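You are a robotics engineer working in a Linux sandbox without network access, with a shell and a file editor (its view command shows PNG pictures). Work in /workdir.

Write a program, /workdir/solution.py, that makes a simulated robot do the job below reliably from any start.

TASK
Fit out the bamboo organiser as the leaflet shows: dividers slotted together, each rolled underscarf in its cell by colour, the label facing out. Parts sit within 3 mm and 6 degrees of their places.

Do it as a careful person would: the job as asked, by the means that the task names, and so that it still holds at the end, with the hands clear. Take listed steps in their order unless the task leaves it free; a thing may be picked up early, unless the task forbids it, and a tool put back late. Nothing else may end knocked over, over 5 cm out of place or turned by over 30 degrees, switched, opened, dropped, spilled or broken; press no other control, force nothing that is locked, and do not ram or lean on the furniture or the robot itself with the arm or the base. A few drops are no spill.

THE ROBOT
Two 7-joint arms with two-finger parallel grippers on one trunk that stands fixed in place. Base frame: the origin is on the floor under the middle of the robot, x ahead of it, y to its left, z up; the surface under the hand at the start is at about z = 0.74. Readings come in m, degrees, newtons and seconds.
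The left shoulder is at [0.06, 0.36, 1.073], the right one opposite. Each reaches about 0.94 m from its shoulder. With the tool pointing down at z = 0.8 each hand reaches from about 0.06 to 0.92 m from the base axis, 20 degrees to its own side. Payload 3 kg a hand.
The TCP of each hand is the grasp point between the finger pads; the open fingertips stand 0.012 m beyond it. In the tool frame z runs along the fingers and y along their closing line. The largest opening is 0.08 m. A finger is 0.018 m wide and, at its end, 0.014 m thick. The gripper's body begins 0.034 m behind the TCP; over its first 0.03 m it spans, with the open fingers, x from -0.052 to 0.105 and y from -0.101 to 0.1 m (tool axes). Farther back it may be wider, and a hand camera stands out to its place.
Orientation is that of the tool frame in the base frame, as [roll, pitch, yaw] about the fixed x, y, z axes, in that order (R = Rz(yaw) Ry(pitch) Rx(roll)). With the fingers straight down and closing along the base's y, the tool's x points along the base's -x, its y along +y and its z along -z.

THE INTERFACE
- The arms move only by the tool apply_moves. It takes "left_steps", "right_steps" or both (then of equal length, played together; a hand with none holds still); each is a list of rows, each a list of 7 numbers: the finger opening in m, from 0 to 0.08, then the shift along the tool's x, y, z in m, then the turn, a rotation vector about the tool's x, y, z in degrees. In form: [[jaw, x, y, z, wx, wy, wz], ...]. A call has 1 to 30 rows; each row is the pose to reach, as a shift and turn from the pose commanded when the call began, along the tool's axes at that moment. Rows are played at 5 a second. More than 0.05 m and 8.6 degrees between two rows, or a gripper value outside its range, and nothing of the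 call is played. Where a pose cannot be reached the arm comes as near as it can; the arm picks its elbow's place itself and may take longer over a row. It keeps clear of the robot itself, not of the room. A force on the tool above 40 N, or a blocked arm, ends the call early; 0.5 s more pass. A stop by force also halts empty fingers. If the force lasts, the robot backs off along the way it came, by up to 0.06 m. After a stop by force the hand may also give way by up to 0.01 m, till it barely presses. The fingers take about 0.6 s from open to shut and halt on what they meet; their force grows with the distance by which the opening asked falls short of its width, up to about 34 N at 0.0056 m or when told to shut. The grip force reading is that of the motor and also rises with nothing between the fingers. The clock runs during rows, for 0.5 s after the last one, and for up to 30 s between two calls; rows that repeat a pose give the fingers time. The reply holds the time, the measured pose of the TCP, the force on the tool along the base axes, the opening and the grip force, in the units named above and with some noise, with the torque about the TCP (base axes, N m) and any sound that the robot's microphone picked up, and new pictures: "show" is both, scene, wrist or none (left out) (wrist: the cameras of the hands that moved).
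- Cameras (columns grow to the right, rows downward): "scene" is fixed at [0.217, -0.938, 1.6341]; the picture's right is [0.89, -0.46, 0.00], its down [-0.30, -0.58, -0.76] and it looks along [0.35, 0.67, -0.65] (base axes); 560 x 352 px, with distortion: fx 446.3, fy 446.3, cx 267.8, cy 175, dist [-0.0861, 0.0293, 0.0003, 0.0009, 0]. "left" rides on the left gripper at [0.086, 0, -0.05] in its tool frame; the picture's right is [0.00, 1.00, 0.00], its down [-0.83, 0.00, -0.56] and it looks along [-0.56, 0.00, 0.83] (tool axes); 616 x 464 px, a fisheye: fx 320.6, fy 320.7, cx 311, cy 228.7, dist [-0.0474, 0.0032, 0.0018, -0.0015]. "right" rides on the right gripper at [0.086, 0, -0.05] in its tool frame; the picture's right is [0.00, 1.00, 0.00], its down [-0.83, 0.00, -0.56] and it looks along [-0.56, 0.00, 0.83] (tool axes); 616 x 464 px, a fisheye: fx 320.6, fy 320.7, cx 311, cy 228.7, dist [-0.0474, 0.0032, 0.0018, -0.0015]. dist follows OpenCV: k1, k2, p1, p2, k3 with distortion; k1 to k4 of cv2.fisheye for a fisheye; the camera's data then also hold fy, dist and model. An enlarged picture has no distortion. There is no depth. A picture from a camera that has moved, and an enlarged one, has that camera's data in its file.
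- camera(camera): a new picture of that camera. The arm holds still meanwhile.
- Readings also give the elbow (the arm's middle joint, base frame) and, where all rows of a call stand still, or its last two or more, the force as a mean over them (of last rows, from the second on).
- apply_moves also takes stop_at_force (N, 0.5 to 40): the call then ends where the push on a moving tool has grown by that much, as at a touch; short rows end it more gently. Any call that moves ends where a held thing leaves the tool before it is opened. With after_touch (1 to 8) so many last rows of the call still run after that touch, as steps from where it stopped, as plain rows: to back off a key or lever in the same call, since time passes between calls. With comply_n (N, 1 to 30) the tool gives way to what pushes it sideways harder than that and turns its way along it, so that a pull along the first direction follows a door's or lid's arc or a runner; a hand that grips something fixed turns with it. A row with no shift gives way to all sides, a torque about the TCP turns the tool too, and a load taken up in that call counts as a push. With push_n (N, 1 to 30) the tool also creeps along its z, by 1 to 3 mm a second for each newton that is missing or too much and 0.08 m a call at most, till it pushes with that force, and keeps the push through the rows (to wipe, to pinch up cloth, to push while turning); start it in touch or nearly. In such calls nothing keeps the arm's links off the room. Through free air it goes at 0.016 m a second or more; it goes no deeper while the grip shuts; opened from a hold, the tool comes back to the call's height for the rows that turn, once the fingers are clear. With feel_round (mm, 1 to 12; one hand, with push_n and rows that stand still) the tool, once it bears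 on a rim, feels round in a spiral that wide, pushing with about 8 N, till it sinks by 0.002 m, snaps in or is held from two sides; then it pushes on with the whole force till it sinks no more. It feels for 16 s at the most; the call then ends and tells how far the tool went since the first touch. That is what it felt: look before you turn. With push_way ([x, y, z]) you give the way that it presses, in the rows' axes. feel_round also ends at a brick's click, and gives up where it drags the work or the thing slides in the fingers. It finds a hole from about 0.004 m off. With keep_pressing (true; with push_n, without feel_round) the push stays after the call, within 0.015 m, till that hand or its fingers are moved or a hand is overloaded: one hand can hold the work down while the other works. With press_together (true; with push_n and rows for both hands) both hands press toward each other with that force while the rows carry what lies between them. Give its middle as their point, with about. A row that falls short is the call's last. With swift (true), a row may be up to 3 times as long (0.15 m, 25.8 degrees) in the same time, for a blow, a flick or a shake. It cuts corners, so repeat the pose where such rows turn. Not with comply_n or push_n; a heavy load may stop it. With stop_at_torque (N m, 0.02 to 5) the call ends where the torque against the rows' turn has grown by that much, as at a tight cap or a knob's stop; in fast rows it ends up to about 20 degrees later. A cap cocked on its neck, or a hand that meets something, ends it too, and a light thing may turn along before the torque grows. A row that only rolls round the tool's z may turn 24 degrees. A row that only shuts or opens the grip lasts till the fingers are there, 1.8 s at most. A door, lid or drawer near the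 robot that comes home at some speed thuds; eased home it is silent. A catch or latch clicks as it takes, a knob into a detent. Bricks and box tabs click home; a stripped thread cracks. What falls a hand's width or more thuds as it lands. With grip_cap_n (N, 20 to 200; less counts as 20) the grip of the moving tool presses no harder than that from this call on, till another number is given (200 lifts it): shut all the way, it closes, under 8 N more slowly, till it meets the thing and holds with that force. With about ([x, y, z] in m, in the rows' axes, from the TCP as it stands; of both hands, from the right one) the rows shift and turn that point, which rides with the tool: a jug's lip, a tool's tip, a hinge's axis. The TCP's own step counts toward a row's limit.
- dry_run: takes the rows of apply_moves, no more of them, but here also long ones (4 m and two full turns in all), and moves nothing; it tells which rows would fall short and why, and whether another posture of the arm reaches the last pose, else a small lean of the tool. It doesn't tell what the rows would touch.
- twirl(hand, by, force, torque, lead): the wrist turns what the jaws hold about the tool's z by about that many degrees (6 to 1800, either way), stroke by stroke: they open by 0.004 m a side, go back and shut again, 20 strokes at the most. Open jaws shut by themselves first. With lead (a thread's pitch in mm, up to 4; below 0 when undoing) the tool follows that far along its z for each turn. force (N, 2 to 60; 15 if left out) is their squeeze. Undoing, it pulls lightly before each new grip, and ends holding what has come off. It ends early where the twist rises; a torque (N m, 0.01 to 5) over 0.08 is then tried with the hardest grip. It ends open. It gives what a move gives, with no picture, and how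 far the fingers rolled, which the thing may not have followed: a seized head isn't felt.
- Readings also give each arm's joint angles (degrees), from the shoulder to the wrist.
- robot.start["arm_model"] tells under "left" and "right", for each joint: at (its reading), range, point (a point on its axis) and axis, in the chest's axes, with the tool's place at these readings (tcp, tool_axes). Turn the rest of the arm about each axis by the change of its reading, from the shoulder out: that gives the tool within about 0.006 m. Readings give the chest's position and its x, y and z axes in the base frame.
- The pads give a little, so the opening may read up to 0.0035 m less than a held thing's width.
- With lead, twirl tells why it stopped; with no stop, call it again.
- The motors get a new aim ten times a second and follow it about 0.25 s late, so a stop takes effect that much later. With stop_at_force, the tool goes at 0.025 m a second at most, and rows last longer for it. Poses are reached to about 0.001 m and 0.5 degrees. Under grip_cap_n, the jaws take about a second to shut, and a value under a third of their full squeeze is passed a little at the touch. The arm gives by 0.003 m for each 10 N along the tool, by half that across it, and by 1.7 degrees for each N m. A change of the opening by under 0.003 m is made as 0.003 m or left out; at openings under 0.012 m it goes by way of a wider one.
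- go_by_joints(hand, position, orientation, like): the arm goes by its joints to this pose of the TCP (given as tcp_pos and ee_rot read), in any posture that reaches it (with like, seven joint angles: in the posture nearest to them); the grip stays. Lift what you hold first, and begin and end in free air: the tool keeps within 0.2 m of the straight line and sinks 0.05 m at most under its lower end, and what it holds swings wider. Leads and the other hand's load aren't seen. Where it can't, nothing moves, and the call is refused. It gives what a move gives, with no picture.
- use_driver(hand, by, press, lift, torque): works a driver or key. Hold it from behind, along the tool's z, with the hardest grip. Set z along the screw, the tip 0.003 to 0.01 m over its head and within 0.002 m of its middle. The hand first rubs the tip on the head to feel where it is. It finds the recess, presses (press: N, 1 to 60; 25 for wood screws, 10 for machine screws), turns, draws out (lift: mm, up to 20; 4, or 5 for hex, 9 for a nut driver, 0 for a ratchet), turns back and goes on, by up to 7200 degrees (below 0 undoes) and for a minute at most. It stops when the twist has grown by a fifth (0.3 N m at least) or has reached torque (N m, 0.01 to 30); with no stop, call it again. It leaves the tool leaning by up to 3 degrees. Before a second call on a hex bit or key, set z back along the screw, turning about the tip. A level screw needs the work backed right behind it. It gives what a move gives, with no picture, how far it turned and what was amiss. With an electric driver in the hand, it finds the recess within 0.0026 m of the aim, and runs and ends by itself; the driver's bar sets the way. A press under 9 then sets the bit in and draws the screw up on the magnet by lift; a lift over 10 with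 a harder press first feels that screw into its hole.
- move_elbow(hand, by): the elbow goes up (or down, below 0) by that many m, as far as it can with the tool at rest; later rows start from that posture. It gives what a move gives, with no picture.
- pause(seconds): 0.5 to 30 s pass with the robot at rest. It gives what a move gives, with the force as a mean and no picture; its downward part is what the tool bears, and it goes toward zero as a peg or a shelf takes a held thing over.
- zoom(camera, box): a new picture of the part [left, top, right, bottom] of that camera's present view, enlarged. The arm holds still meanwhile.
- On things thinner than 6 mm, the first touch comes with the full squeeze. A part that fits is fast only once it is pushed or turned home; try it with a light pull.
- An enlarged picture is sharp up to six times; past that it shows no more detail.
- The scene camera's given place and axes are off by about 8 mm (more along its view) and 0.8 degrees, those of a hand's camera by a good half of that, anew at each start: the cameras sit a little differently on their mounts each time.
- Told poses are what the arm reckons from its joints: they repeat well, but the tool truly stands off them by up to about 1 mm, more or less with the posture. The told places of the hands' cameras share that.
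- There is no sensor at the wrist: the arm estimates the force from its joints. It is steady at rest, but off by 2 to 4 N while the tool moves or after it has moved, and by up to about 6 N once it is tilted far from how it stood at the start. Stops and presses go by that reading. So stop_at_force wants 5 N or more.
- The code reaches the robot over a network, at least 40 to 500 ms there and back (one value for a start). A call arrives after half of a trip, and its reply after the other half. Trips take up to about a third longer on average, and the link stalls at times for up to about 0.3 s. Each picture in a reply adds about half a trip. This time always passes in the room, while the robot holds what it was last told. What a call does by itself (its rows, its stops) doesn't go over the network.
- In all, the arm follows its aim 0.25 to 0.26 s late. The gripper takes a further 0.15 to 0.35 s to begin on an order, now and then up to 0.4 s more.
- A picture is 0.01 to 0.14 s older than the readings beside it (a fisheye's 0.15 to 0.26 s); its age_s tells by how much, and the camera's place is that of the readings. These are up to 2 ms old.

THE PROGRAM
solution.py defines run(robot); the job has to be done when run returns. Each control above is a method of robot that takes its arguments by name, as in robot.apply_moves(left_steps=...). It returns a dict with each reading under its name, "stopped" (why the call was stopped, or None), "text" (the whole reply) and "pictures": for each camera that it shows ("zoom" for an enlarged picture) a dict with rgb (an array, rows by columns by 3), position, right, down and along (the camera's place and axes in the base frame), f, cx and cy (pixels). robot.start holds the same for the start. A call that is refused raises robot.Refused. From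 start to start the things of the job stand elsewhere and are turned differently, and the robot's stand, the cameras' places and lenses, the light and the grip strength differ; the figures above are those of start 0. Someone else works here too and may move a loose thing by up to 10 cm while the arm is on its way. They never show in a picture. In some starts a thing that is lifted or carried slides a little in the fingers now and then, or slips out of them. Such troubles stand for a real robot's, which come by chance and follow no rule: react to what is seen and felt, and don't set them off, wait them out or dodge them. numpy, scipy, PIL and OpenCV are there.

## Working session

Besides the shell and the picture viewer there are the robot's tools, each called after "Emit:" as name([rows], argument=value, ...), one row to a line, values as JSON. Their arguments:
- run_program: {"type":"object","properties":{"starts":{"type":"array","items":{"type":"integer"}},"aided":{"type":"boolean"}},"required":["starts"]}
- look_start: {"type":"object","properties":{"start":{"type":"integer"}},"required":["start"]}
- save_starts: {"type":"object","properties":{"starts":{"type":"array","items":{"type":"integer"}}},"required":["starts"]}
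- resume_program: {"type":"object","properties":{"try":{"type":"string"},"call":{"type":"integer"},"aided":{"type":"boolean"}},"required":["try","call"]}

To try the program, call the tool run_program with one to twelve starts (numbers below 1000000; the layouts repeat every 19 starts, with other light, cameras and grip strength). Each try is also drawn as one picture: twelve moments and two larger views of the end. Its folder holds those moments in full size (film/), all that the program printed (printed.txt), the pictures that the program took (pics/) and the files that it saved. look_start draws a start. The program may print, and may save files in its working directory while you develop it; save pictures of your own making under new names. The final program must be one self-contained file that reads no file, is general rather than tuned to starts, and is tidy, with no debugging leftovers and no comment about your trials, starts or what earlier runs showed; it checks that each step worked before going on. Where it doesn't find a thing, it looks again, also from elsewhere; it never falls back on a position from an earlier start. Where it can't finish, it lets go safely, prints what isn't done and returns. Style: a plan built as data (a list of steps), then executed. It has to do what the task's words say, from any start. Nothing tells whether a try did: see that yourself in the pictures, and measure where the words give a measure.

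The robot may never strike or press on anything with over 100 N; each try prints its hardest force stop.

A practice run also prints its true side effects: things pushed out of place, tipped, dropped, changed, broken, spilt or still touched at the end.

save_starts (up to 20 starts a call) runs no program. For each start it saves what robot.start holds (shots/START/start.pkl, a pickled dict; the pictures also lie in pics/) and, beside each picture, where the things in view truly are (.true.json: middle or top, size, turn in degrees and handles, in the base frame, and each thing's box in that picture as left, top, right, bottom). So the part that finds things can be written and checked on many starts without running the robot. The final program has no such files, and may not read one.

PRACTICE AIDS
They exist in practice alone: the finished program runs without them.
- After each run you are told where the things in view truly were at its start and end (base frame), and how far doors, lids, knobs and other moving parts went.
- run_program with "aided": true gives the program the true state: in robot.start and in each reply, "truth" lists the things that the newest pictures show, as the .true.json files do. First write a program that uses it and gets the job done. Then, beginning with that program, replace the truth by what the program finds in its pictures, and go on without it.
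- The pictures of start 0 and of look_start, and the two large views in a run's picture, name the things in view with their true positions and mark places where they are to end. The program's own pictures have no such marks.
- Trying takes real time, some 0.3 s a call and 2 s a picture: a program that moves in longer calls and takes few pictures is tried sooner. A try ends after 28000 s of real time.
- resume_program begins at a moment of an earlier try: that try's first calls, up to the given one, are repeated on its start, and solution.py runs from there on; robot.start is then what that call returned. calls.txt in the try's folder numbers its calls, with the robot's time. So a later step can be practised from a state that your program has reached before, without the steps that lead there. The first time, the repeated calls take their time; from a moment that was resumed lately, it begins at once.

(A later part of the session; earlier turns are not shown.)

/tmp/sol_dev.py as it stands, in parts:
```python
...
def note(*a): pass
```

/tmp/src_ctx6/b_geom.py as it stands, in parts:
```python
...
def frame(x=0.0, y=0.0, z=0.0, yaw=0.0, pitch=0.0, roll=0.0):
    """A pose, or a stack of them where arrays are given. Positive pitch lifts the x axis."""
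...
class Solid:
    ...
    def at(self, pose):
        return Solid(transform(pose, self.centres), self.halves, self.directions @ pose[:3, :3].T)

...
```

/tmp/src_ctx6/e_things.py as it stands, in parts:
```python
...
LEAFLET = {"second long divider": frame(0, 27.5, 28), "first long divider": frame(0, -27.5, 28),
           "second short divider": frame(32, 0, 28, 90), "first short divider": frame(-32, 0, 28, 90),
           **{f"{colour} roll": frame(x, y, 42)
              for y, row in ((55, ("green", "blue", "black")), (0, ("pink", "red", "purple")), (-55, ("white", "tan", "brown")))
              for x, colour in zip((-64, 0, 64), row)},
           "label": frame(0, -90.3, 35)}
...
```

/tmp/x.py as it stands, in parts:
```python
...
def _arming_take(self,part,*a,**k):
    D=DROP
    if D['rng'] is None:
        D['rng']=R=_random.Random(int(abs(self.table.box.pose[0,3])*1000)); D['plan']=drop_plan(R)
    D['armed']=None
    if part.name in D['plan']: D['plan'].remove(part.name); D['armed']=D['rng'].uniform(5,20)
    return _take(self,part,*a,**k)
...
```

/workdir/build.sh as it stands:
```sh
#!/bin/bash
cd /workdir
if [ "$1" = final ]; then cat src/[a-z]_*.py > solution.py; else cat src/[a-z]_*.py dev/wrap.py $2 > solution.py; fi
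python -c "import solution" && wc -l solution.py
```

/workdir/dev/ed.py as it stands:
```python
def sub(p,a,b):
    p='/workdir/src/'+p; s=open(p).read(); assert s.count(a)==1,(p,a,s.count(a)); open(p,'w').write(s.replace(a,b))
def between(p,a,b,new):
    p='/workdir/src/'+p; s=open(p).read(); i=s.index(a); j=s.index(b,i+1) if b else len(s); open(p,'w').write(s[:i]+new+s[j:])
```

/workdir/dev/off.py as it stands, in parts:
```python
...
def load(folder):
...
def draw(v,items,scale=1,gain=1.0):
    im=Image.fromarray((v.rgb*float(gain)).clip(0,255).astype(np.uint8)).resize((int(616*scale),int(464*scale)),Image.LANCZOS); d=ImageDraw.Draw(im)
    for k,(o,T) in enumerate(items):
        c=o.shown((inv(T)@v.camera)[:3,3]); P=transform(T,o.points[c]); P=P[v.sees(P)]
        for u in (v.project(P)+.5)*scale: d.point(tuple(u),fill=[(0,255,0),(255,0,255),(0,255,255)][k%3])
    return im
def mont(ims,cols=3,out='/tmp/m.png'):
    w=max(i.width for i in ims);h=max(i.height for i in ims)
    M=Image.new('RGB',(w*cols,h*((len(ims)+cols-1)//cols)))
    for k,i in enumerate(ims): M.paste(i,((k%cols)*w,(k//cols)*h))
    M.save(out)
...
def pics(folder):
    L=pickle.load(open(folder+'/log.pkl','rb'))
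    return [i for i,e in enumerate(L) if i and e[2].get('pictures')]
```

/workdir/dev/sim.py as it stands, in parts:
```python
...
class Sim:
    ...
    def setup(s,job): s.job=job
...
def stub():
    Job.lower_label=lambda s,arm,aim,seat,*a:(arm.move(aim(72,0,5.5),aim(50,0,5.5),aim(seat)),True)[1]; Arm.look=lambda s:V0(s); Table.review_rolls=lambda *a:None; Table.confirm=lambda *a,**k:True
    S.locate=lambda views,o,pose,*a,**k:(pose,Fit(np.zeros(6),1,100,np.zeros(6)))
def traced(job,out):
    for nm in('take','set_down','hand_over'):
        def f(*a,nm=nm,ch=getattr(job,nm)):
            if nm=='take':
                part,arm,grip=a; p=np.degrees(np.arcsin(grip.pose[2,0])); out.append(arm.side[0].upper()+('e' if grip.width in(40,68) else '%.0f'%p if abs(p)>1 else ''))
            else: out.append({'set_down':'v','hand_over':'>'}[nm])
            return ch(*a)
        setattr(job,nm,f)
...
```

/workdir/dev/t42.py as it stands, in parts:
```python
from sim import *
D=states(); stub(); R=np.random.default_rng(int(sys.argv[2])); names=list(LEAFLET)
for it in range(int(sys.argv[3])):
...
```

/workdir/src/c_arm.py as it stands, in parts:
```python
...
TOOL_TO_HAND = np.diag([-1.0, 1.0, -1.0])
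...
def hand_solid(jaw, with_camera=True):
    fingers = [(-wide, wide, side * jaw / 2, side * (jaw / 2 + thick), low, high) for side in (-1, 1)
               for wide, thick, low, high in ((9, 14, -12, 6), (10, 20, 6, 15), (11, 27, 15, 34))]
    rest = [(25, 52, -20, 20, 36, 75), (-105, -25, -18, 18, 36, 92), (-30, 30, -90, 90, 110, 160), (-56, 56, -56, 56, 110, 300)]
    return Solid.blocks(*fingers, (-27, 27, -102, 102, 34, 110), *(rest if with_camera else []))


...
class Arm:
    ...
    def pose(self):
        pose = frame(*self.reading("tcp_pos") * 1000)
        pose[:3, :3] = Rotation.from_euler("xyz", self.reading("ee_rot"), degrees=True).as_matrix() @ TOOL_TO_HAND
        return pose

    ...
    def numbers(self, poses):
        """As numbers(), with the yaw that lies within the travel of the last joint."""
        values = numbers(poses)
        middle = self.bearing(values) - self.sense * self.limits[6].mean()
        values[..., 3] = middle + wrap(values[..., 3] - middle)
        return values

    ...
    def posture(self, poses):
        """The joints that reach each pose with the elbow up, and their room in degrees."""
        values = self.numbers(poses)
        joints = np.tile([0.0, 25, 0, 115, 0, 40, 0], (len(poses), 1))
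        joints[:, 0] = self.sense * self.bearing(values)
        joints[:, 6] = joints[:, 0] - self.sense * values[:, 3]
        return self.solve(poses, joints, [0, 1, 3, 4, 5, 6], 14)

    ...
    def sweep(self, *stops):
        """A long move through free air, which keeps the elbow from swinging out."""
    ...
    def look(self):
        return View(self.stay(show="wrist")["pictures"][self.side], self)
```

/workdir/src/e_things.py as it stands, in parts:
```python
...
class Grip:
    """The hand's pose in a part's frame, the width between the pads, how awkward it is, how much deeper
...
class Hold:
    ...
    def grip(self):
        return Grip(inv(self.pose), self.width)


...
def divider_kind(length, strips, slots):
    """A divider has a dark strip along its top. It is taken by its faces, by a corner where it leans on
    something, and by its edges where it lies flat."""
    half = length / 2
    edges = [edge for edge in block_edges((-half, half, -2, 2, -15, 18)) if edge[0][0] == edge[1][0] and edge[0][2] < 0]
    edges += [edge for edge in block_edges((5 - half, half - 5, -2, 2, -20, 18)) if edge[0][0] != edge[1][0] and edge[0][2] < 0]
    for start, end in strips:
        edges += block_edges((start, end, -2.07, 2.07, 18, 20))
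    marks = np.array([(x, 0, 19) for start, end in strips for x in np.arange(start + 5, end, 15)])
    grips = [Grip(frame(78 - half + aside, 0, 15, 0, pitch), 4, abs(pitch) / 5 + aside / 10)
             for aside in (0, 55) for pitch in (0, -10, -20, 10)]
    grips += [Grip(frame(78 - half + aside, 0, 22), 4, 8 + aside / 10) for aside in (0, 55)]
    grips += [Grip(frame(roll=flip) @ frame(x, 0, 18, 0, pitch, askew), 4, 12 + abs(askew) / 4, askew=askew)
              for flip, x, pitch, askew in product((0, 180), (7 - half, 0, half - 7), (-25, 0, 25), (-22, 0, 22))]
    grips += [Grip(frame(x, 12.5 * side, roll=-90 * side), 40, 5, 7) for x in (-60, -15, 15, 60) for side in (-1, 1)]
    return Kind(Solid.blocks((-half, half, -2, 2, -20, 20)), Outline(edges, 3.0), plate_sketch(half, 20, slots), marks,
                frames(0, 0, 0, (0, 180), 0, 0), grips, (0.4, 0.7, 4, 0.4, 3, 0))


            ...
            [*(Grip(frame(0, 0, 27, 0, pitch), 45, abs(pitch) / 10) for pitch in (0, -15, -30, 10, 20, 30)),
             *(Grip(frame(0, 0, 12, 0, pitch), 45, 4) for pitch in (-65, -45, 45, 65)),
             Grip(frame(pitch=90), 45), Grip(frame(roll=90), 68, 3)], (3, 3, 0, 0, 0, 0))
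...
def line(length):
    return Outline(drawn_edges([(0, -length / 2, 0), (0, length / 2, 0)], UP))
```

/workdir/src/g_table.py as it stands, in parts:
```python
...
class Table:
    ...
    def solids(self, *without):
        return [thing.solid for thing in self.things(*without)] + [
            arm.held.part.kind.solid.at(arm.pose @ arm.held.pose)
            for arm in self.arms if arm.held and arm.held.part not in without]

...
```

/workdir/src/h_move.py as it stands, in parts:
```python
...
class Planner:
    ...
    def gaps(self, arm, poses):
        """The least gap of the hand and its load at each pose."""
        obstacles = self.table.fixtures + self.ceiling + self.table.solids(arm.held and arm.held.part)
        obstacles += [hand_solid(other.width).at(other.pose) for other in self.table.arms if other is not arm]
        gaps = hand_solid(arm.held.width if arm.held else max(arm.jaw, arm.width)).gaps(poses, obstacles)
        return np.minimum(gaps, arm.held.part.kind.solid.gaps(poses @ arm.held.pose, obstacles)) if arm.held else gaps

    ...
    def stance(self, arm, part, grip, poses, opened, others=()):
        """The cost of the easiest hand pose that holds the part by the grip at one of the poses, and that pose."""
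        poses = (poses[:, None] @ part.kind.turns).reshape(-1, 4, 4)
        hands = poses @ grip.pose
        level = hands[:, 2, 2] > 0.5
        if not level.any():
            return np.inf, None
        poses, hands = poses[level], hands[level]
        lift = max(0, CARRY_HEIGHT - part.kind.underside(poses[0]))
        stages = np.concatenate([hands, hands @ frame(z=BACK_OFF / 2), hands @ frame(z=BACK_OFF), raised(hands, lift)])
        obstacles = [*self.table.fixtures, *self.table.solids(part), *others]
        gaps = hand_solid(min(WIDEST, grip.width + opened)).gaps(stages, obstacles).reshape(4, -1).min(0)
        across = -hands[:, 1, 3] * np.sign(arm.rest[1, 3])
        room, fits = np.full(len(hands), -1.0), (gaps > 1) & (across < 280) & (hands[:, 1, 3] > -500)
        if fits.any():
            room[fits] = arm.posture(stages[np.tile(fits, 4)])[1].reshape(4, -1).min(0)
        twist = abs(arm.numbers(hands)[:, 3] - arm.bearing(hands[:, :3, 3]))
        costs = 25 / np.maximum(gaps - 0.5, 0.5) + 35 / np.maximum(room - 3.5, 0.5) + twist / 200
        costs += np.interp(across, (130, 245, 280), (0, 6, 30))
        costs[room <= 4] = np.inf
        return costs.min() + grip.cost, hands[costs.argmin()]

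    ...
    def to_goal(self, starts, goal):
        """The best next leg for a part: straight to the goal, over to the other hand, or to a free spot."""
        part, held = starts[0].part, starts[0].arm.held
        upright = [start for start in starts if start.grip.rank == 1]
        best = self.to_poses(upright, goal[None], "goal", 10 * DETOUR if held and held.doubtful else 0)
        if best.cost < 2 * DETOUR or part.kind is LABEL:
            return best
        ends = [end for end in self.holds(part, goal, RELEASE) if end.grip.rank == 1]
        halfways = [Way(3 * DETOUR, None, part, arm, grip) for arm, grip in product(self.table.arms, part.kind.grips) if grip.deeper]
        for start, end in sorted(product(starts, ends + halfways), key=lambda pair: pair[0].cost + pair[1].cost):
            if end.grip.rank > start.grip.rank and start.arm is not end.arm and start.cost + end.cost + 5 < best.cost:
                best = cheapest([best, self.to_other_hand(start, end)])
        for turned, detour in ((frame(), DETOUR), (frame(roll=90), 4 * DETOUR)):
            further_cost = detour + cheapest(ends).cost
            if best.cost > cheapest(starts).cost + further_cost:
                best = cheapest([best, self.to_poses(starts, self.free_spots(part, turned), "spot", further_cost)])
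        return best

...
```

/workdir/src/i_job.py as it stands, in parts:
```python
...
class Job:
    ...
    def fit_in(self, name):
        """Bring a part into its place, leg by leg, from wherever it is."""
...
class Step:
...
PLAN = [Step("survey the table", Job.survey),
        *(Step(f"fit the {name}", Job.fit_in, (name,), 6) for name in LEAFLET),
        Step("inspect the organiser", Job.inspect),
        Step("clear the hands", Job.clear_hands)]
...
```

```bash
cd /workdir/dev; cat > /tmp/e2.py <<'E'
from ed import *
sub('e_things.py','''    grips += [Grip(frame(roll=flip) @ frame(x, 0, 18, 0, pitch, askew), 4, 12 + abs(askew) / 4, askew=askew)
              for flip, x, pitch, askew in product((0, 180), (7 - half, 0, half - 7), (-25, 0, 25), (-22, 0, 22))]
''','''    places = [*product((7 - half, 78 - half, half - 7), (-25, 0)), (7 - half, 25)]
    grips += [Grip(frame(roll=flip) @ frame(x, 0, 13, 0, pitch, askew) @ frame(z=5), 4, 12 + abs(askew) / 4, askew=askew)
              for flip, (x, pitch), askew in product((0, 180), places, (-22, 0, 22))]
''')
sub('h_move.py','if end.grip.rank == 1]','if end.grip.rank == 1 and not end.grip.askew]')
sub('h_move.py','end.grip.rank > start.grip.rank and','end.grip.rank == start.grip.rank + 1 and')
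E
PYTHONPATH=. python /tmp/e2.py
cat > t47.py <<'E'
from sim import *
import warnings; warnings.simplefilter('ignore')
stub(); Job.check=lambda s,part,arm:setattr(part,'home',s.table.box)
for run,i,name in [('017_start81',57,'second long divider'),('017_start81',73,'second long divider'),('017_start82',49,'second long divider'),('017_start83',49,'second long divider'),('018_start89',164,'black roll'),('018_start86',107,'green roll')]:
    f='/workdir/runs/'+run; job,v=at(f,i); L=at.__defaults__[0][f]
    sim=Sim({**L[0][2],**L[i-1][2]}); sim.setup(job); link=job.left.link; link.robot=sim; link.readings=sim.r
    T=job.table; p=T.parts[name]; out=[]; traced(job,out); t0=time.time()
    for a in job.arms:
        if a.held: a.held=None; p.pose=frame(609,-135,774); p.home=None
    try: job.fit_in(name)
    except Setback as e: out.append('[%s]'%e)
    print(run,i,numbers(p.pose),' '.join(out),sim.calls,round(time.time()-t0))
E
python t47.py
```

```text
017_start81 57 [726.7   98.88 765.   -24.4   -0.    -0.  ] Le > R10 21 1
017_start81 73 [726.7   98.88 765.   -24.4    0.    -0.  ] L25 > Re > L 31 2
017_start82 49 [694.69  28.76 765.   -29.56  -0.    -0.  ] L-25 v L 21 1
017_start83 49 [582.09 154.93 765.   -99.42  -0.     0.  ] L v L 22 1
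018_start89 164 [ 801.32 -105.98  762.63  144.03  -80.81   98.43] R v R v [neither hand can bring the black roll to its place] 18 3
018_start86 107 [695.33 145.19 779.29 -19.59  -0.     0.  ] L 9 1
```

```bash
cd /workdir/dev; python -W ignore - <<'E'
from off import *
f='/workdir/runs/018_start89'
job,v=at(f,197); T=job.table; P=job.planner
b=T.parts['black roll']; print(b.pose)
arm=job.right
for g in b.kind.grips+[Grip(frame(0,0,z,0,p),45) for z in (22,) for p in (-65,-50,50,65)]:
    hands=(b.pose@b.kind.turns)@g.pose; hands=hands[hands[:,2,2]>0.5]
    if len(hands):
        H=hand_solid(min(80,g.width+16))
        G=np.array([H.gaps(hands,[o]) for o in T.fixtures+T.solids(b)])
        for k in np.argsort(-G.min(0))[:2]: print(numbers(g.pose),numbers(hands[k]),G[[0,1,4],k].round(0),G[:,k].min().round(),arm.posture(hands[k:k+1])[1],P.stance(arm,b,g,b.pose[None],16)[0])
E
```

```text
[[  -0.13   -0.7     0.7   801.32]
 [   0.09    0.69    0.72 -105.98]
 [  -0.99    0.16   -0.02  762.63]
 [   0.      0.      0.      1.  ]]
[  0.   0.  27.   0. -30.   0.] [ 782.47 -125.3   763.26   47.21   58.65   -1.74] [-45.  12.  23.] -45.0 [41.01] inf
[  0.   0.  27.   0. -30.   0.] [ 782.47 -125.3   763.26   30.95   57.48   17.1 ] [-47.   5.  34.] -47.0 [42.73] inf
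[ 0.  0. 27.  0. 30.  0.] [ 782.47 -125.3   763.26 -132.79  -58.65    1.74] [ 0. 12. 23.] 0.0 [-114.65] inf
[ 0.  0. 27.  0. 30.  0.] [ 782.47 -125.3   763.26 -149.05  -57.48  -17.1 ] [-2.  5. 34.] -2.0 [-100.] inf
[  0.   0.  12.   0. -65.   0.] [ 792.94 -114.57  762.91   46.12   23.65   -0.99] [11. -8.  5.] -8.0 [40.98] inf
[  0.   0.  12.   0. -65.   0.] [ 792.94 -114.57  762.91   50.7    23.18  -11.87] [  3.   6. -12.] -12.0 [41.42] inf
[  0.   0.  12.   0. -45.   0.] [ 792.94 -114.57  762.91   46.59   43.65   -1.25] [-21.   2.   8.] -21.0 [40.56] inf
[  0.   0.  12.   0. -45.   0.] [ 792.94 -114.57  762.91   36.92   42.96   12.47] [-23. -10.  22.] -23.0 [40.74] inf
[ 0.  0. 12.  0. 45.  0.] [ 792.94 -114.57  762.91 -133.41  -43.65    1.25] [10.  2.  8.] 2.0 [-80.78] inf
[ 0.  0. 12.  0. 45.  0.] [ 792.94 -114.57  762.91 -123.82  -42.66   14.9 ] [ 3. 10. -4.] -4.0 [-97.71] inf
[ 0.  0. 12.  0. 65.  0.] [ 792.94 -114.57  762.91 -133.88  -23.65    0.99] [11. -8.  5.] -8.0 [-23.12] inf
[ 0.  0. 12.  0. 65.  0.] [ 792.94 -114.57  762.91 -129.3   -23.18   11.87] [  3.   6. -12.] -12.0 [-8.26] inf
[ 0.  0.  0.  0. 90.  0.] [ 801.32 -105.98  762.63   45.71   -1.34  -10.9 ] [  5. -17. -14.] -17.0 [28.14] inf
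[ 0.  0.  0.  0. 90.  0.] [ 801.32 -105.98  762.63 -134.29    1.34   10.9 ] [  5. -17. -14.] -17.0 [11.92] inf
[ 0.  0.  0.  0. -0. 90.] [ 801.32 -105.98  762.63  136.87  -40.89    1.78] [ 9. -6. -8.] -8.0 [33.88] inf
[ 0.  0.  0.  0. -0. 90.] [ 801.32 -105.98  762.63  136.51  -30.89    1.56] [ 9. -9.  3.] -9.0 [34.24] inf
[  0.   0.  22.   0. -65.   0.] [ 785.96 -121.72  763.15   46.12   23.65   -0.99] [11. -2.  9.] -2.0 [42.42] inf
[  0.   0.  22.   0. -65.   0.] [ 785.96 -121.72  763.15   50.7    23.18  -11.87] [ 3. 12. -8.] -8.0 [42.14] inf
[  0.   0.  22.   0. -50.   0.] [ 785.96 -121.72  763.15   46.45   38.65   -1.16] [-12.   6.  13.] -12.0 [42.01] inf
[  0.   0.  22.   0. -50.   0.] [ 785.96 -121.72  763.15   38.29   38.07   11.58] [-14.  -6.  28.] -14.0 [42.1] inf
[ 0.  0. 22.  0. 50.  0.] [ 785.96 -121.72  763.15 -133.55  -38.65    1.16] [10.  6. 13.] 6.0 [-69.34] inf
[ 0.  0. 22.  0. 50.  0.] [ 785.96 -121.72  763.15 -125.44  -37.81   13.85] [ 3. 16.  1.] 1.0 [-82.96] inf
[ 0.  0. 22.  0. 65.  0.] [ 785.96 -121.72  763.15 -133.88  -23.65    0.99] [11. -2.  9.] -2.0 [-25.13] inf
[ 0.  0. 22.  0. 65.  0.] [ 785.96 -121.72  763.15 -129.3   -23.18   11.87] [ 3. 12. -8.] -8.0 [-10.1] inf
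```

```bash
cd /workdir/dev; PYTHONPATH=. python - <<'E'
from ed import *
sub('e_things.py','''Grip(frame(0, 0, 12, 0, pitch), 45, 4) for pitch in (-65, -45, 45, 65))''','''Grip(frame(0, 0, 27, 0, pitch), 45, 5) for pitch in (-90, -75, -62, -45, 45, 62, 75, 90))''')
E
python t47.py | tail -2; sed -i 's/^D=states(); stub();/D=states(); stub(); Job.check=lambda s,part,arm:setattr(part,"home",s.table.box);/' t42.py; (python -W ignore t42.py roll 1 40 > /tmp/r.txt &  python -W ignore t42.py div 1 40 > /tmp/d.txt; wait); cut -c1-200 /tmp/r.txt | awk '{$2="";$3="";print}' | head -40;  grep -c . /tmp/d.txt; grep '\[.*\[' /tmp/d.txt | cut -c1-220
```

```text
018_start89 164 [625.39 134.49 778.9  -58.59  -0.    -0.  ] R v R v R-62 > L-15 34 4
018_start86 107 [695.33 145.19 779.29 -19.59  -0.     0.  ] L 9 1
46   [540. -44. 762. 73. -0. -90.] gap 5 R-90 > L calls 18 1
47   [ 818. -218. 762. 29. -0. 90.] gap 29 R20 v R-90 > L calls 27 2
42   [677. -69. 762. 101. -0. -90.] gap 40 R90 > L calls 18 1
46   [ 716. -247. 762. 135. -0. 90.] gap 14 R-90 > L calls 18 1
44   [ 621. -183. 762. 94. -0. 90.] gap 7 R62 > L-15 calls 19 1
48   [812. -99. 762. -99. -0. 90.] gap 34 R90 > L calls 18 1
50   [ 685. -316. 762. -109. -0. -90.] gap 10 R-90 > L calls 17 1
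54   [663. -5. 762. -81. -0. -90.] gap 2 R-90 > L calls 17 1
40   [ 683. -26. 762. -112. -0. -90.] gap 1 Re v R90 > L calls 26 2
47   [ 736. -174. 762. 141. -0. 90.] gap 1 R v R90 > L calls 27 2
42   [571. -63. 762. 109. -0. -90.] gap 4 R-90 > L calls 18 1
55   [ 870. -119. 762. -81. -0. -90.] gap 14 R-75 > L calls 18 1
48   [ 859. -316. 762. -155. -0. 90.] gap 40 R90 > L calls 18 1
49   [ 632. -275. 762. 63. -0. 90.] gap 0 Re v R-90 > L calls 26 2
54   [ 712. -123. 762. -144. -0. -90.] gap 7 R v R-90 > L calls 26 2
42   [ 593. 58. 762. -126. -0. -90.] gap 2 R-90 > L calls 18 1
39   [ 734. -107. 762. 56. -0. -90.] gap 40 R90 > L calls 18 1
45   [ 628. -259. 762. 167. -0. -90.] gap 40 R-75 > L calls 17 1
53   [ 744. -203. 762. 22. -0. -90.] gap 40 R90 > L calls 17 1
39   [ 527. -233. 762. -26. -0. -90.] gap 40 R90 > L calls 17 1
49   [ 455. -114. 762. -19. -0. -90.] gap 22 R90 > L calls 17 1
44   [ 519. -93. 762. -162. -0. 90.] gap 40 R90 > L calls 17 1
47   [ 649. -137. 762. -165. -0. -90.] gap 19 R62 > L-15 calls 18 1
53   [ 702. -259. 762. -136. -0. -90.] gap 19 R v R90 > L calls 27 2
54   [ 614. -226. 762. -62. -0. -90.] gap 40 R90 > L calls 18 1
56   [ 569. -256. 762. 144. -0. -90.] gap 3 R-90 > L calls 18 1
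44   [ 567. -163. 762. 33. -0. 90.] gap 14 R-75 > L10 calls 18 1
56   [ 576. -311. 762. 152. -0. 90.] gap 4 R75 > L [there is no room to take the blue roll][array([ 440., 360., 1180., 0., -0., 0.]), array([ 620., 0., 1000., -90., -45.,
53   [ 602. -107. 762. 142. -0. 90.] gap 26 R75 > L calls 19 1
53   [690. -64. 762. 98. -0. 90.] gap 6 R v R v Re v L75 > R [there is no room to take the black roll][array([ 620., -0., 1000., 90., -45., 0.]), array([ 440., -360., 1180., -0.,
47   [ 645. -170. 762. 129. -0. -90.] gap 17 R v R-62 > L-15 calls 26 2
50   [457. -42. 762. 115. -0. 90.] gap 40 R90 > L calls 18 1
51   [ 774. -178. 762. -131. -0. 90.] gap 6 R v R90 > L calls 26 2
45   [724. -41. 762. 27. -0. 90.] gap 40 R62 > L-15 calls 18 1
39   [384. -89. 762. -83. -0. -90.] gap 23 L90 > R calls 18 1
46   [556. 75. 762. 30. -0. 90.] gap 40 R90 > L calls 17 1
50   [739. -65. 762. -67. -0. 90.] gap 5 Re v R90 > L calls 26 2
42   [ 636. -268. 762. -1. -0. -90.] gap 40 R90 > L calls 17 1
42   [ 697. -208. 762. 42. -0. 90.] gap 40 R90 > L calls 17 1
47   [ 549. -186. 762. 84. -0. 90.] gap 40 R90 > L calls 18 1
40
46 second short divider [716. 296. 742.  15.  -0.  90.] gap 2 L v [neither hand can bring the second short divider to its place] calls 10 1
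56 second short divider [599. 192. 742.  -6.  -0. -90.] gap 3 [neither hand can bring the second short divider to its place] calls 0 0
50 second short divider [631. 194. 742.  -8.  -0. -90.] gap 3 L v [neither hand can bring the second short divider to its place] calls 10 1
50 second short divider [645. 194. 742.  -8.  -0.  90.] gap 1 L v [neither hand can bring the second short divider to its place] calls 10 1
50 second long divider [661. 189. 742.  -7.  -0.  90.] gap 2 L v L v [neither hand can bring the second long divider to its place] calls 19 1
42 second long divider [754. 294. 742. -25.  -0.  90.] gap 1 L v L v [neither hand can bring the second long divider to its place] calls 19 1
54 first long divider [795. 533. 742. -46.  -0.  90.] gap 6 Le > R [sim: out of reach or elbow][array([ 440.,  360., 1180.,    0.,   -0.,    0.]), array([682., 135., 827.,  25.,  -3.,   0.])][array([-14., -33.,  11., 134
40 first short divider [709. 269. 742.  -9.  -0.  90.] gap 6 [neither hand can bring the first short divider to its place] calls 0 0
42 first short divider [683. 257. 742.  15.  -0.  90.] gap 3 [neither hand can bring the first short divider to its place] calls 0 0
46 second long divider [757. 303. 742.  16.  -0.  90.] gap 1 Le [neither hand can bring the second long divider to its place] calls 6 1
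45 first long divider [622. 334. 742. -11.  -0. -90.] gap 8 L v [neither hand can bring the first long divider to its place] calls 10 0
44 second long divider [743. 171. 742. -31.  -0.  90.] gap 5 L v [neither hand can bring the second long divider to its place] calls 10 1
54 second short divider [763. 288. 742. -65.  -0. -90.] gap 0 [neither hand can bring the second short divider to its place] calls 0 0
46 second long divider [722. 349. 742.  50.  -0.  90.] gap 0 L v L v L v [neither hand can bring the second long divider to its place] calls 29 2
41 second short divider [740. 217. 742.  15.  -0. -90.] gap 2 L v [neither hand can bring the second short divider to its place] calls 10 1
52 first short divider [680. 257. 742.  11.  -0. -90.] gap 0 [neither hand can bring the first short divider to its place] calls 0 0
48 first short divider [772. 215. 742. -16.  -0.  90.] gap 9 [neither hand can bring the first short divider to its place] calls 0 0
42 second short divider [539. 197. 742. -74.  -0.  90.] gap 32 [neither hand can bring the second short divider to its place] calls 0 0
56 second short divider [595. 228. 742. -24.  -0. -90.] gap 10 L v [neither hand can bring the second short divider to its place] calls 10 1
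50 first short divider [713. 188. 742.  -8.  -0. -90.] gap 1 [neither hand can bring the first short divider to its place] calls 0 0
45 second short divider [568. 306. 742.   5.  -0. -90.] gap 11 L v [neither hand can bring the second short divider to its place] calls 10 1
41 first long divider [657. 206. 742.   2.  -0.  90.] gap 5 L v L v [neither hand can bring the first long divider to its place] calls 19 1
39 second short divider [522. 185. 742.  -5.  -0. -90.] gap 18 L v [neither hand can bring the second short divider to its place] calls 11 1
41 second long divider [693. 205. 742.   9.  -0. -90.] gap 5 L v L v [neither hand can bring the second long divider to its place] calls 19 1
54 first long divider [698. 320. 742.  -9.  -0. -90.] gap 3 L v L v [neither hand can bring the first long divider to its place] calls 19 1
```

```bash
cd /workdir/dev; grep -h "found" ../runs/017_start7*/notes.txt ../runs/017_start80/notes.txt | cut -c1-100; python -W ignore - <<'E'
from off import *
ims=[]
for run in ('018_start84','018_start85','018_start89'):
    f='/workdir/runs/'+run; L=pickle.load(open(f+'/log.pkl','rb'))
    ims.append(Image.fromarray(L[0][2]['pictures']['scene']['rgb']))
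for run in ('018_start84','018_start85','018_start89'):
    f='/workdir/runs/'+run
    job,v=at(f,pics(f)[0]); print(numbers(v.hand))
    ims.append(draw(v,[(line(600),frame(x,-200,740)) for x in (200,250,300)],1,150/np.percentile(v.rgb,95)))
mont(ims,3)
E
```

```text
#83 found second short divider [ 5.779e+02  2.803e+02  7.600e+02 -4.400e+00 -2.000e-01  8.830e+01] T
#100 found first short divider [5.086e+02 2.352e+02 7.423e+02 1.501e+02 1.000e-01 8.930e+01] True
#51 found second long divider [590.  168.9 760.    6.5  -0.    0. ] True
#101 found second short divider [637.2 229.7 775.7  16.3   0.   -0. ] True
#46 found second long divider [ 7.175e+02  4.255e+02  7.657e+02 -8.700e+00 -0.000e+00  2.000e-01] Tr
#83 found first long divider [727.1 343.9 790.5  24.   -2.1  86.9] True
#51 found second long divider [690.7  84.7 773.6 147.3 -13.6 -93.9] True
#131 found first short divider [700.2 267.6 758.9  28.8  11.5 -86.9] True
#81 found second short divider [ 6.153e+02  3.054e+02  7.601e+02  1.583e+02 -1.000e-01 -8.600e+01] T
#98 found first short divider [475.6 190.9 760.   -4.8  -0.    0. ] True
[ 399.5 -260.3 1024.8    0.    -0.    -0. ]
[ 399.7 -259.8 1025.    -0.    -0.1   -0. ]
[ 399.9 -260.2 1025.3   -0.    -0.    -0. ]
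```

View /tmp/m.png

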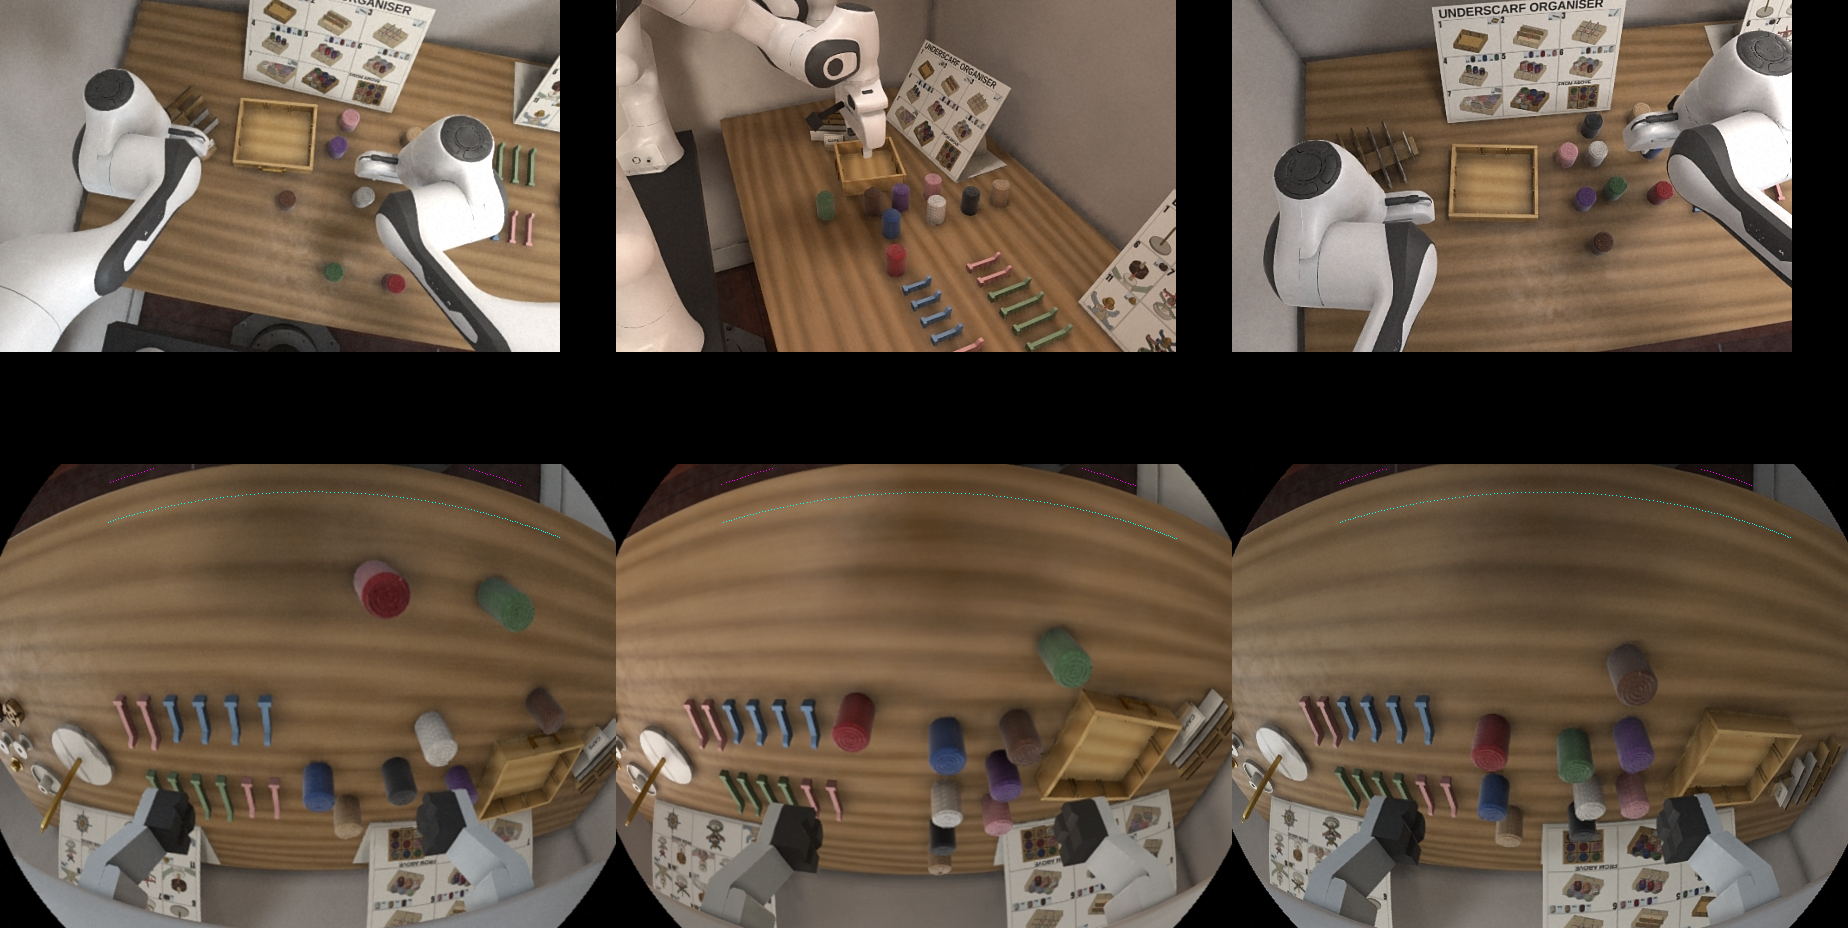

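```bash
cd /workdir/dev; cat > x_edge.py <<'E'
def probe(job):
    L,R=job.left,job.right; link=L.link
    R.sweep(R.rest)
    L.sweep(frame(330,100,1050,0,-25)); L.look()
    L.sweep(frame(330,100,950,-90,0,25)); L.look()
    L.sweep(frame(330,150,900,-90,0,0))
    for y in (0,100,200):
      for az in (-45,-25,0,25,45):
       for sgn in (1,-1):
        # hand z points back, az about the vertical
        P=frame(255,y,742,az)@frame(yaw=-90*sgn,roll=90*sgn)
        if P[0,2]>0: P=frame(255,y,742,az)@frame(yaw=-90*sgn,roll=-90*sgn)
        st=inv(L.pose)@P
        row=[0.02,*(st[:3,3]@TOOL_TO_HAND/1000),*(Rotation.from_matrix(st[:3,:3]).as_rotvec(degrees=True)@TOOL_TO_HAND)]
        r=link.robot.dry_run(left_steps=[list(map(float,row))])
        j,room=L.posture(P[None])
        note(y,az,sgn,numbers(P).round(),j.round(),room.round(),r['text'][:230].replace('\n',' '))
PLAN[:]=[Step('probe',probe,(),1)]
E
cd ..; ./build.sh dev dev/x_edge.py
```

```text
1632 solution.py
```

Emit:
run_program(starts=[84])

```text
start 84: the program ran to its end; ended at 26 s after 36 calls; force stops 0; side effects: none; picture: runs/019_start84/film.png
truly, at the start (base frame, m): bamboo organiser middle [0.713, 0.158, 0.765], turned -86.0 degrees; long divider middle [0.733, 0.459, 0.765], turned -35.0 degrees; short divider middle [0.689, 0.396, 0.765], turned -35.0 degrees; long divider middle [0.711, 0.428, 0.765], turned -35.0 degrees; short divider middle [0.668, 0.365, 0.765], turned -35.0 degrees; label card middle [0.646, 0.334, 0.768], turned -35.0 degrees; rolled underscarf middle [0.59, -0.088, 0.774], turned 146.0 degrees; rolled underscarf middle [0.767, -0.195, 0.774], turned 105.0 degrees; rolled underscarf middle [0.548, 0.101, 0.774], turned 87.0 degrees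; rolled underscarf middle [0.786, -0.026, 0.774], turned -147.0 degrees; rolled underscarf middle [0.392, -0.19, 0.774], turned -102.0 degrees; rolled underscarf middle [0.708, -0.005, 0.774], turned -23.0 degrees; rolled underscarf middle [0.394, -0.04, 0.774], turned -139.0 degrees; rolled underscarf middle [0.683, -0.246, 0.774], turned -162.0 degrees; rolled underscarf middle [0.678, -0.124, 0.774], turned 36.0 degrees; divider rack middle [0.689, 0.396, 0.748], turned -125.0 degrees
truly, at the end (base frame, m): bamboo organiser middle [0.713, 0.158, 0.765], turned -86.0 degrees; long divider middle [0.733, 0.459, 0.765], turned -35.0 degrees; short divider middle [0.689, 0.396, 0.765], turned -35.0 degrees; long divider middle [0.711, 0.428, 0.765], turned -35.0 degrees; short divider middle [0.668, 0.365, 0.765], turned -35.0 degrees; label card middle [0.646, 0.334, 0.768], turned -35.0 degrees; rolled underscarf middle [0.59, -0.088, 0.774], turned 146.0 degrees; rolled underscarf middle [0.767, -0.195, 0.774], turned 105.0 degrees; rolled underscarf middle [0.548, 0.101, 0.774], turned 87.0 degrees; rolled underscarf middle [0.786, -0.026, 0.774], turned -147.0 degrees; rolled underscarf middle [0.392, -0.19, 0.774], turned -102.0 degrees; rolled underscarf middle [0.708, -0.005, 0.774], turned -23.0 degrees; rolled underscarf middle [0.394, -0.04, 0.774], turned -139.0 degrees; rolled underscarf middle [0.683, -0.246, 0.774], turned -162.0 degrees; rolled underscarf middle [0.678, -0.124, 0.774], turned 36.0 degrees; short arm middle [0.574, -0.359, 0.754], turned 0.0 degrees
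#36 All parts are seen to sit in their places.
#36 cpu 1 real 15
```

```bash
cd /workdir/dev; cut -c1-290 ../runs/019_start84/notes.txt | sed 's/  */ /g' | head -20; python -W ignore - <<'E'
from off import *
f='/workdir/runs/019_start84'
ims=[]
for i in pics(f):
    job,v=at(f,i); ims.append(draw(v,[(line(900),frame(x,0,740)) for x in (100,160,268)],1.3,150/np.percentile(v.rgb,90)))
mont(ims,2)
E
```

```text
#7 0 -45 1 [ 255. 0. 742. -135. -0. 90.] [[ 74. 35. 0. 159. -154. 94. 95.]] [-1.] left hand would fall short: row 1 (row 1: the arm would meet the robot's body; short by 0.072 m and 31.0 degrees; no clear posture reaches the last pose from here; it does with the tool tur
#8 0 -45 -1 [255. 0. 742. 45. -0. -90.] [[ 74. 35. 0. 159. -154. 94. 275.]] [-1.] left hand would fall short: row 1 (row 1: the arm would meet the robot's body; short by 0.052 m and 34.0 degrees; no clear posture reaches the last pose from here; it does with the tool turned b
#9 0 -25 1 [ 255. 0. 742. -115. -0. 90.] [[ 90. 48. 0. 144. -115. 95. 101.]] [18.] left hand would fall short: row 1 (row 1: the arm would meet the robot's body; short by 0.076 m and 30.0 degrees; no clear posture reaches the last pose from here)
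#10 0 -25 -1 [255. 0. 742. 65. -0. -90.] [[ 90. 48. 0. 144. -115. 95. 281.]] [-162.] left hand would fall short: row 1 (row 1: the arm would meet the robot's body; short by 0.068 m and 48.0 degrees; no clear posture reaches the last pose from here)
#11 0 0 1 [255. 0. 742. -90. -0. 90.] [[ 92. 49. 0. 133. -88. 90. 92.]] [27.] left hand would fall short: row 1 (row 1: the arm would meet the robot's body; short by 0.077 m and 30.0 degrees; no clear posture reaches the last pose from here)
#12 0 0 -1 [255. 0. 742. 90. -0. -90.] [[ 92. 49. 0. 133. -88. 90. -88.]] [46.] left hand would fall short: row 1 (row 1: joint 5 at its end (1 is at the shoulder); short by 0.129 m and 100.0 degrees; no clear posture reaches the last pose from here)
#13 0 25 1 [255. 0. 742. -65. -0. 90.] [[ 90. 53. 0. 119. -66. 93. 83.]] [36.] left hand would fall short: row 1 (row 1: the arm would meet the robot's body; short by 0.076 m and 30.0 degrees; no clear posture reaches the last pose from here)
#14 0 25 -1 [255. 0. 742. 115. -0. -90.] [[ 90. 53. 0. 119. -66. 93. -97.]] [46.] left hand would fall short: row 1 (row 1: the arm would meet the robot's body; short by 0.05 m and 36.0 degrees; no clear posture reaches the last pose from here)
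#15 0 45 1 [255. 0. 742. -45. -0. 90.] [[ 86. 57. 0. 107. -50. 100. 78.]] [41.] left hand would fall short: row 1 (row 1: the arm would meet the robot's body; short by 0.073 m and 31.0 degrees; no clear posture reaches the last pose from here; it does with the tool turned by [-15.0
#16 0 45 -1 [255. 0. 742. 135. -0. -90.] [[ 86. 57. 0. 107. -50. 100. -102.]] [42.] left hand would fall short: row 1 (row 1: the arm would meet the robot's body; short by 0.034 m and 22.0 degrees; no clear posture reaches the last pose from here)
#17 100 -45 1 [ 255. 100. 742. -135. -0. 90.] [[ 58. 89. 0. 133. 18. -131. -78.]] [-98.] left hand would fall short: row 1 (row 1: the arm would meet the robot's body; short by 0.057 m and 31.0 degrees; no clear posture reaches the last pose from here)
#18 100 -45 -1 [255. 100. 742. 45. -0. -90.] [[ 58. 89. 0. 133. 18. -131. 102.]] [-98.] left hand would fall short: row 1 (row 1: the arm would meet the robot's body; short by 0.05 m and 41.0 degrees; no clear posture reaches the last pose from here)
#19 100 -25 1 [ 255. 100. 742. -115. -0. 90.] [[ 92. 52. 0. 154. -111. 100. 114.]] [-1.] left hand would fall short: row 1 (row 1: the arm would meet the robot's body; short by 0.06 m and 30.0 degrees; no clear posture reaches the last pose from here)
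#20 100 -25 -1 [255. 100. 742. 65. -0. -90.] [[ 92. 52. 0. 154. -111. 100. 294.]] [-1.] left hand would fall short: row 1 (row 1: the arm would meet the robot's body; short by 0.066 m and 58.0 degrees; no clear posture reaches the last pose from here)
#21 100 0 1 [255. 100. 742. -90. -0. 90.] [[ 92. 49. 0. 145. -88. 89. 104.]] [15.] left hand would fall short: row 1 (row 1: the arm would meet the robot's body; short by 0.061 m and 30.0 degrees; no clear posture reaches the last pose from here)
#22 100 0 -1 [255. 100. 742. 90. -0. -90.] [[ 92. 49. 0. 145. -88. 89. -76.]] [34.] left hand would fall short: row 1 (row 1: the arm would meet the robot's body; short by 0.083 m and 81.0 degrees; no clear posture reaches the last pose from here)
#23 100 25 1 [255. 100. 742. -65. -0. 90.] [[ 88. 49. 0. 134. -67. 89. 93.]] [26.] left hand would fall short: row 1 (row 1: the arm would meet the robot's body; short by 0.06 m and 30.0 degrees; no clear posture reaches the last pose from here)
#24 100 25 -1 [255. 100. 742. 115. -0. -90.] [[ 88. 49. 0. 134. -67. 89. -87.]] [45.] left hand would fall short: row 1 (row 1: the arm would meet the robot's body; short by 0.04 m and 36.0 degrees; no clear posture reaches the last pose from here)
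#25 100 45 1 [255. 100. 742. -45. -0. 90.] [[ 84. 51. 0. 125. -52. 92. 87.]] [32.] left hand would fall short: row 1 (row 1: the arm would meet the robot's body; short by 0.058 m and 31.0 degrees; no clear posture reaches the last pose from here; it does with the tool turned by [-15
#26 100 45 -1 [255. 100. 742. 135. -0. -90.] [[ 84. 51. 0. 125. -52. 92. -93.]] [48.] left hand would fall short: row 1 (row 1: the arm would meet the robot's body; short by 0.027 m and 22.0 degrees; no clear posture reaches the last pose from here)
```

View /tmp/m.png

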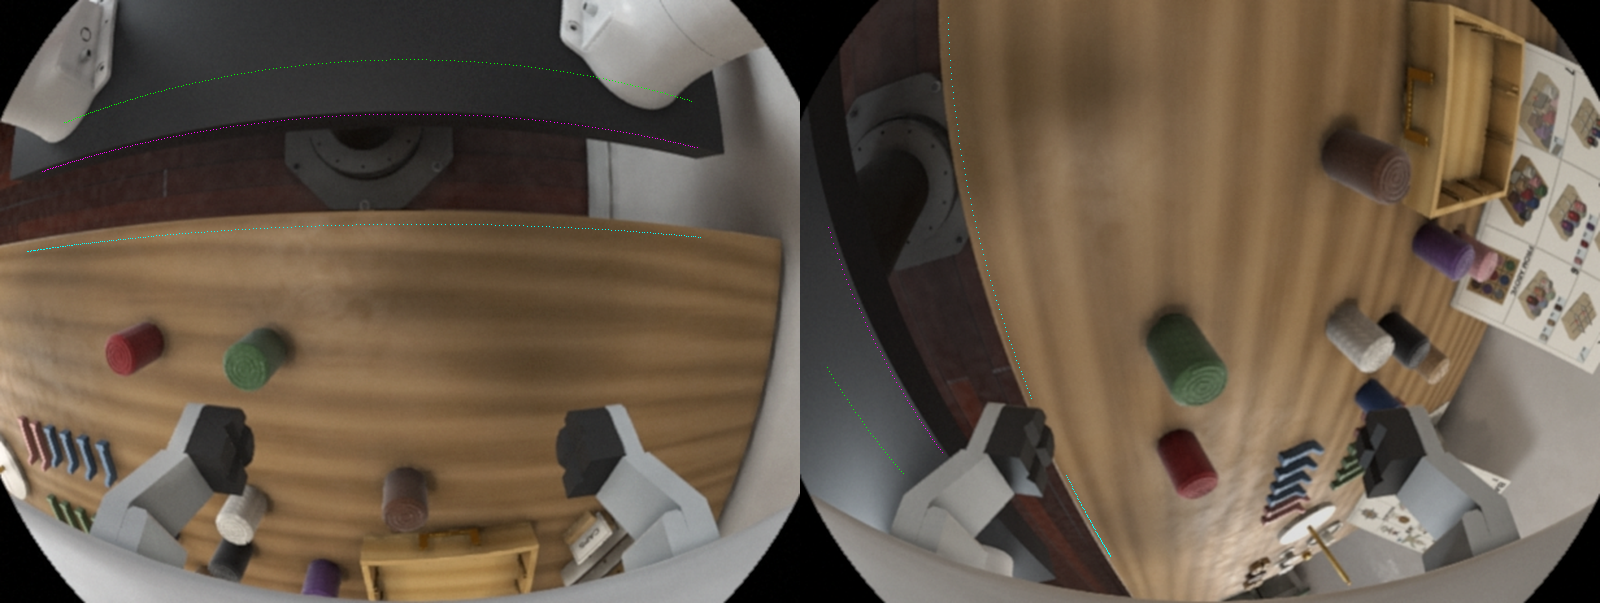

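```bash
cd /workdir/dev; PYTHONPATH=. python - <<'E'
from ed import *
sub('h_move.py','level = hands[:, 2, 2] > 0.5','level = hands[:, 2, 2] > 0.45')
sub('h_move.py','''        costs += np.interp(across, (130, 245, 280), (0, 6, 30))
''','''        costs += np.interp(across, (130, 245, 280), (0, 6, 30)) + np.interp(hands[:, 2, 2], (0.45, 0.6), (20, 0))
''')
E
python -W ignore t42.py roll 1 40 | grep '\[.*\[' | cut -c1-150
sed -i "s/D\['armed'\]=D\['rng'\].uniform(5,20)/D['armed']=D['rng'].uniform(4,26)/" drop.py
cat > x_plates.py <<'E'
TILTED=0.3
del PLAN[5:-1]
def drop_plan(R): return list(LEAFLET)[:4]
E
sed -i "s/if part.name in D\['plan'\]:/if part.name in D['plan'] and part.name in STEP[0]:/" drop.py
cd ..; cat dev/drop.py dev/x_plates.py > /tmp/x.py; ./build.sh dev /tmp/x.py
```

```text
1646 solution.py
```

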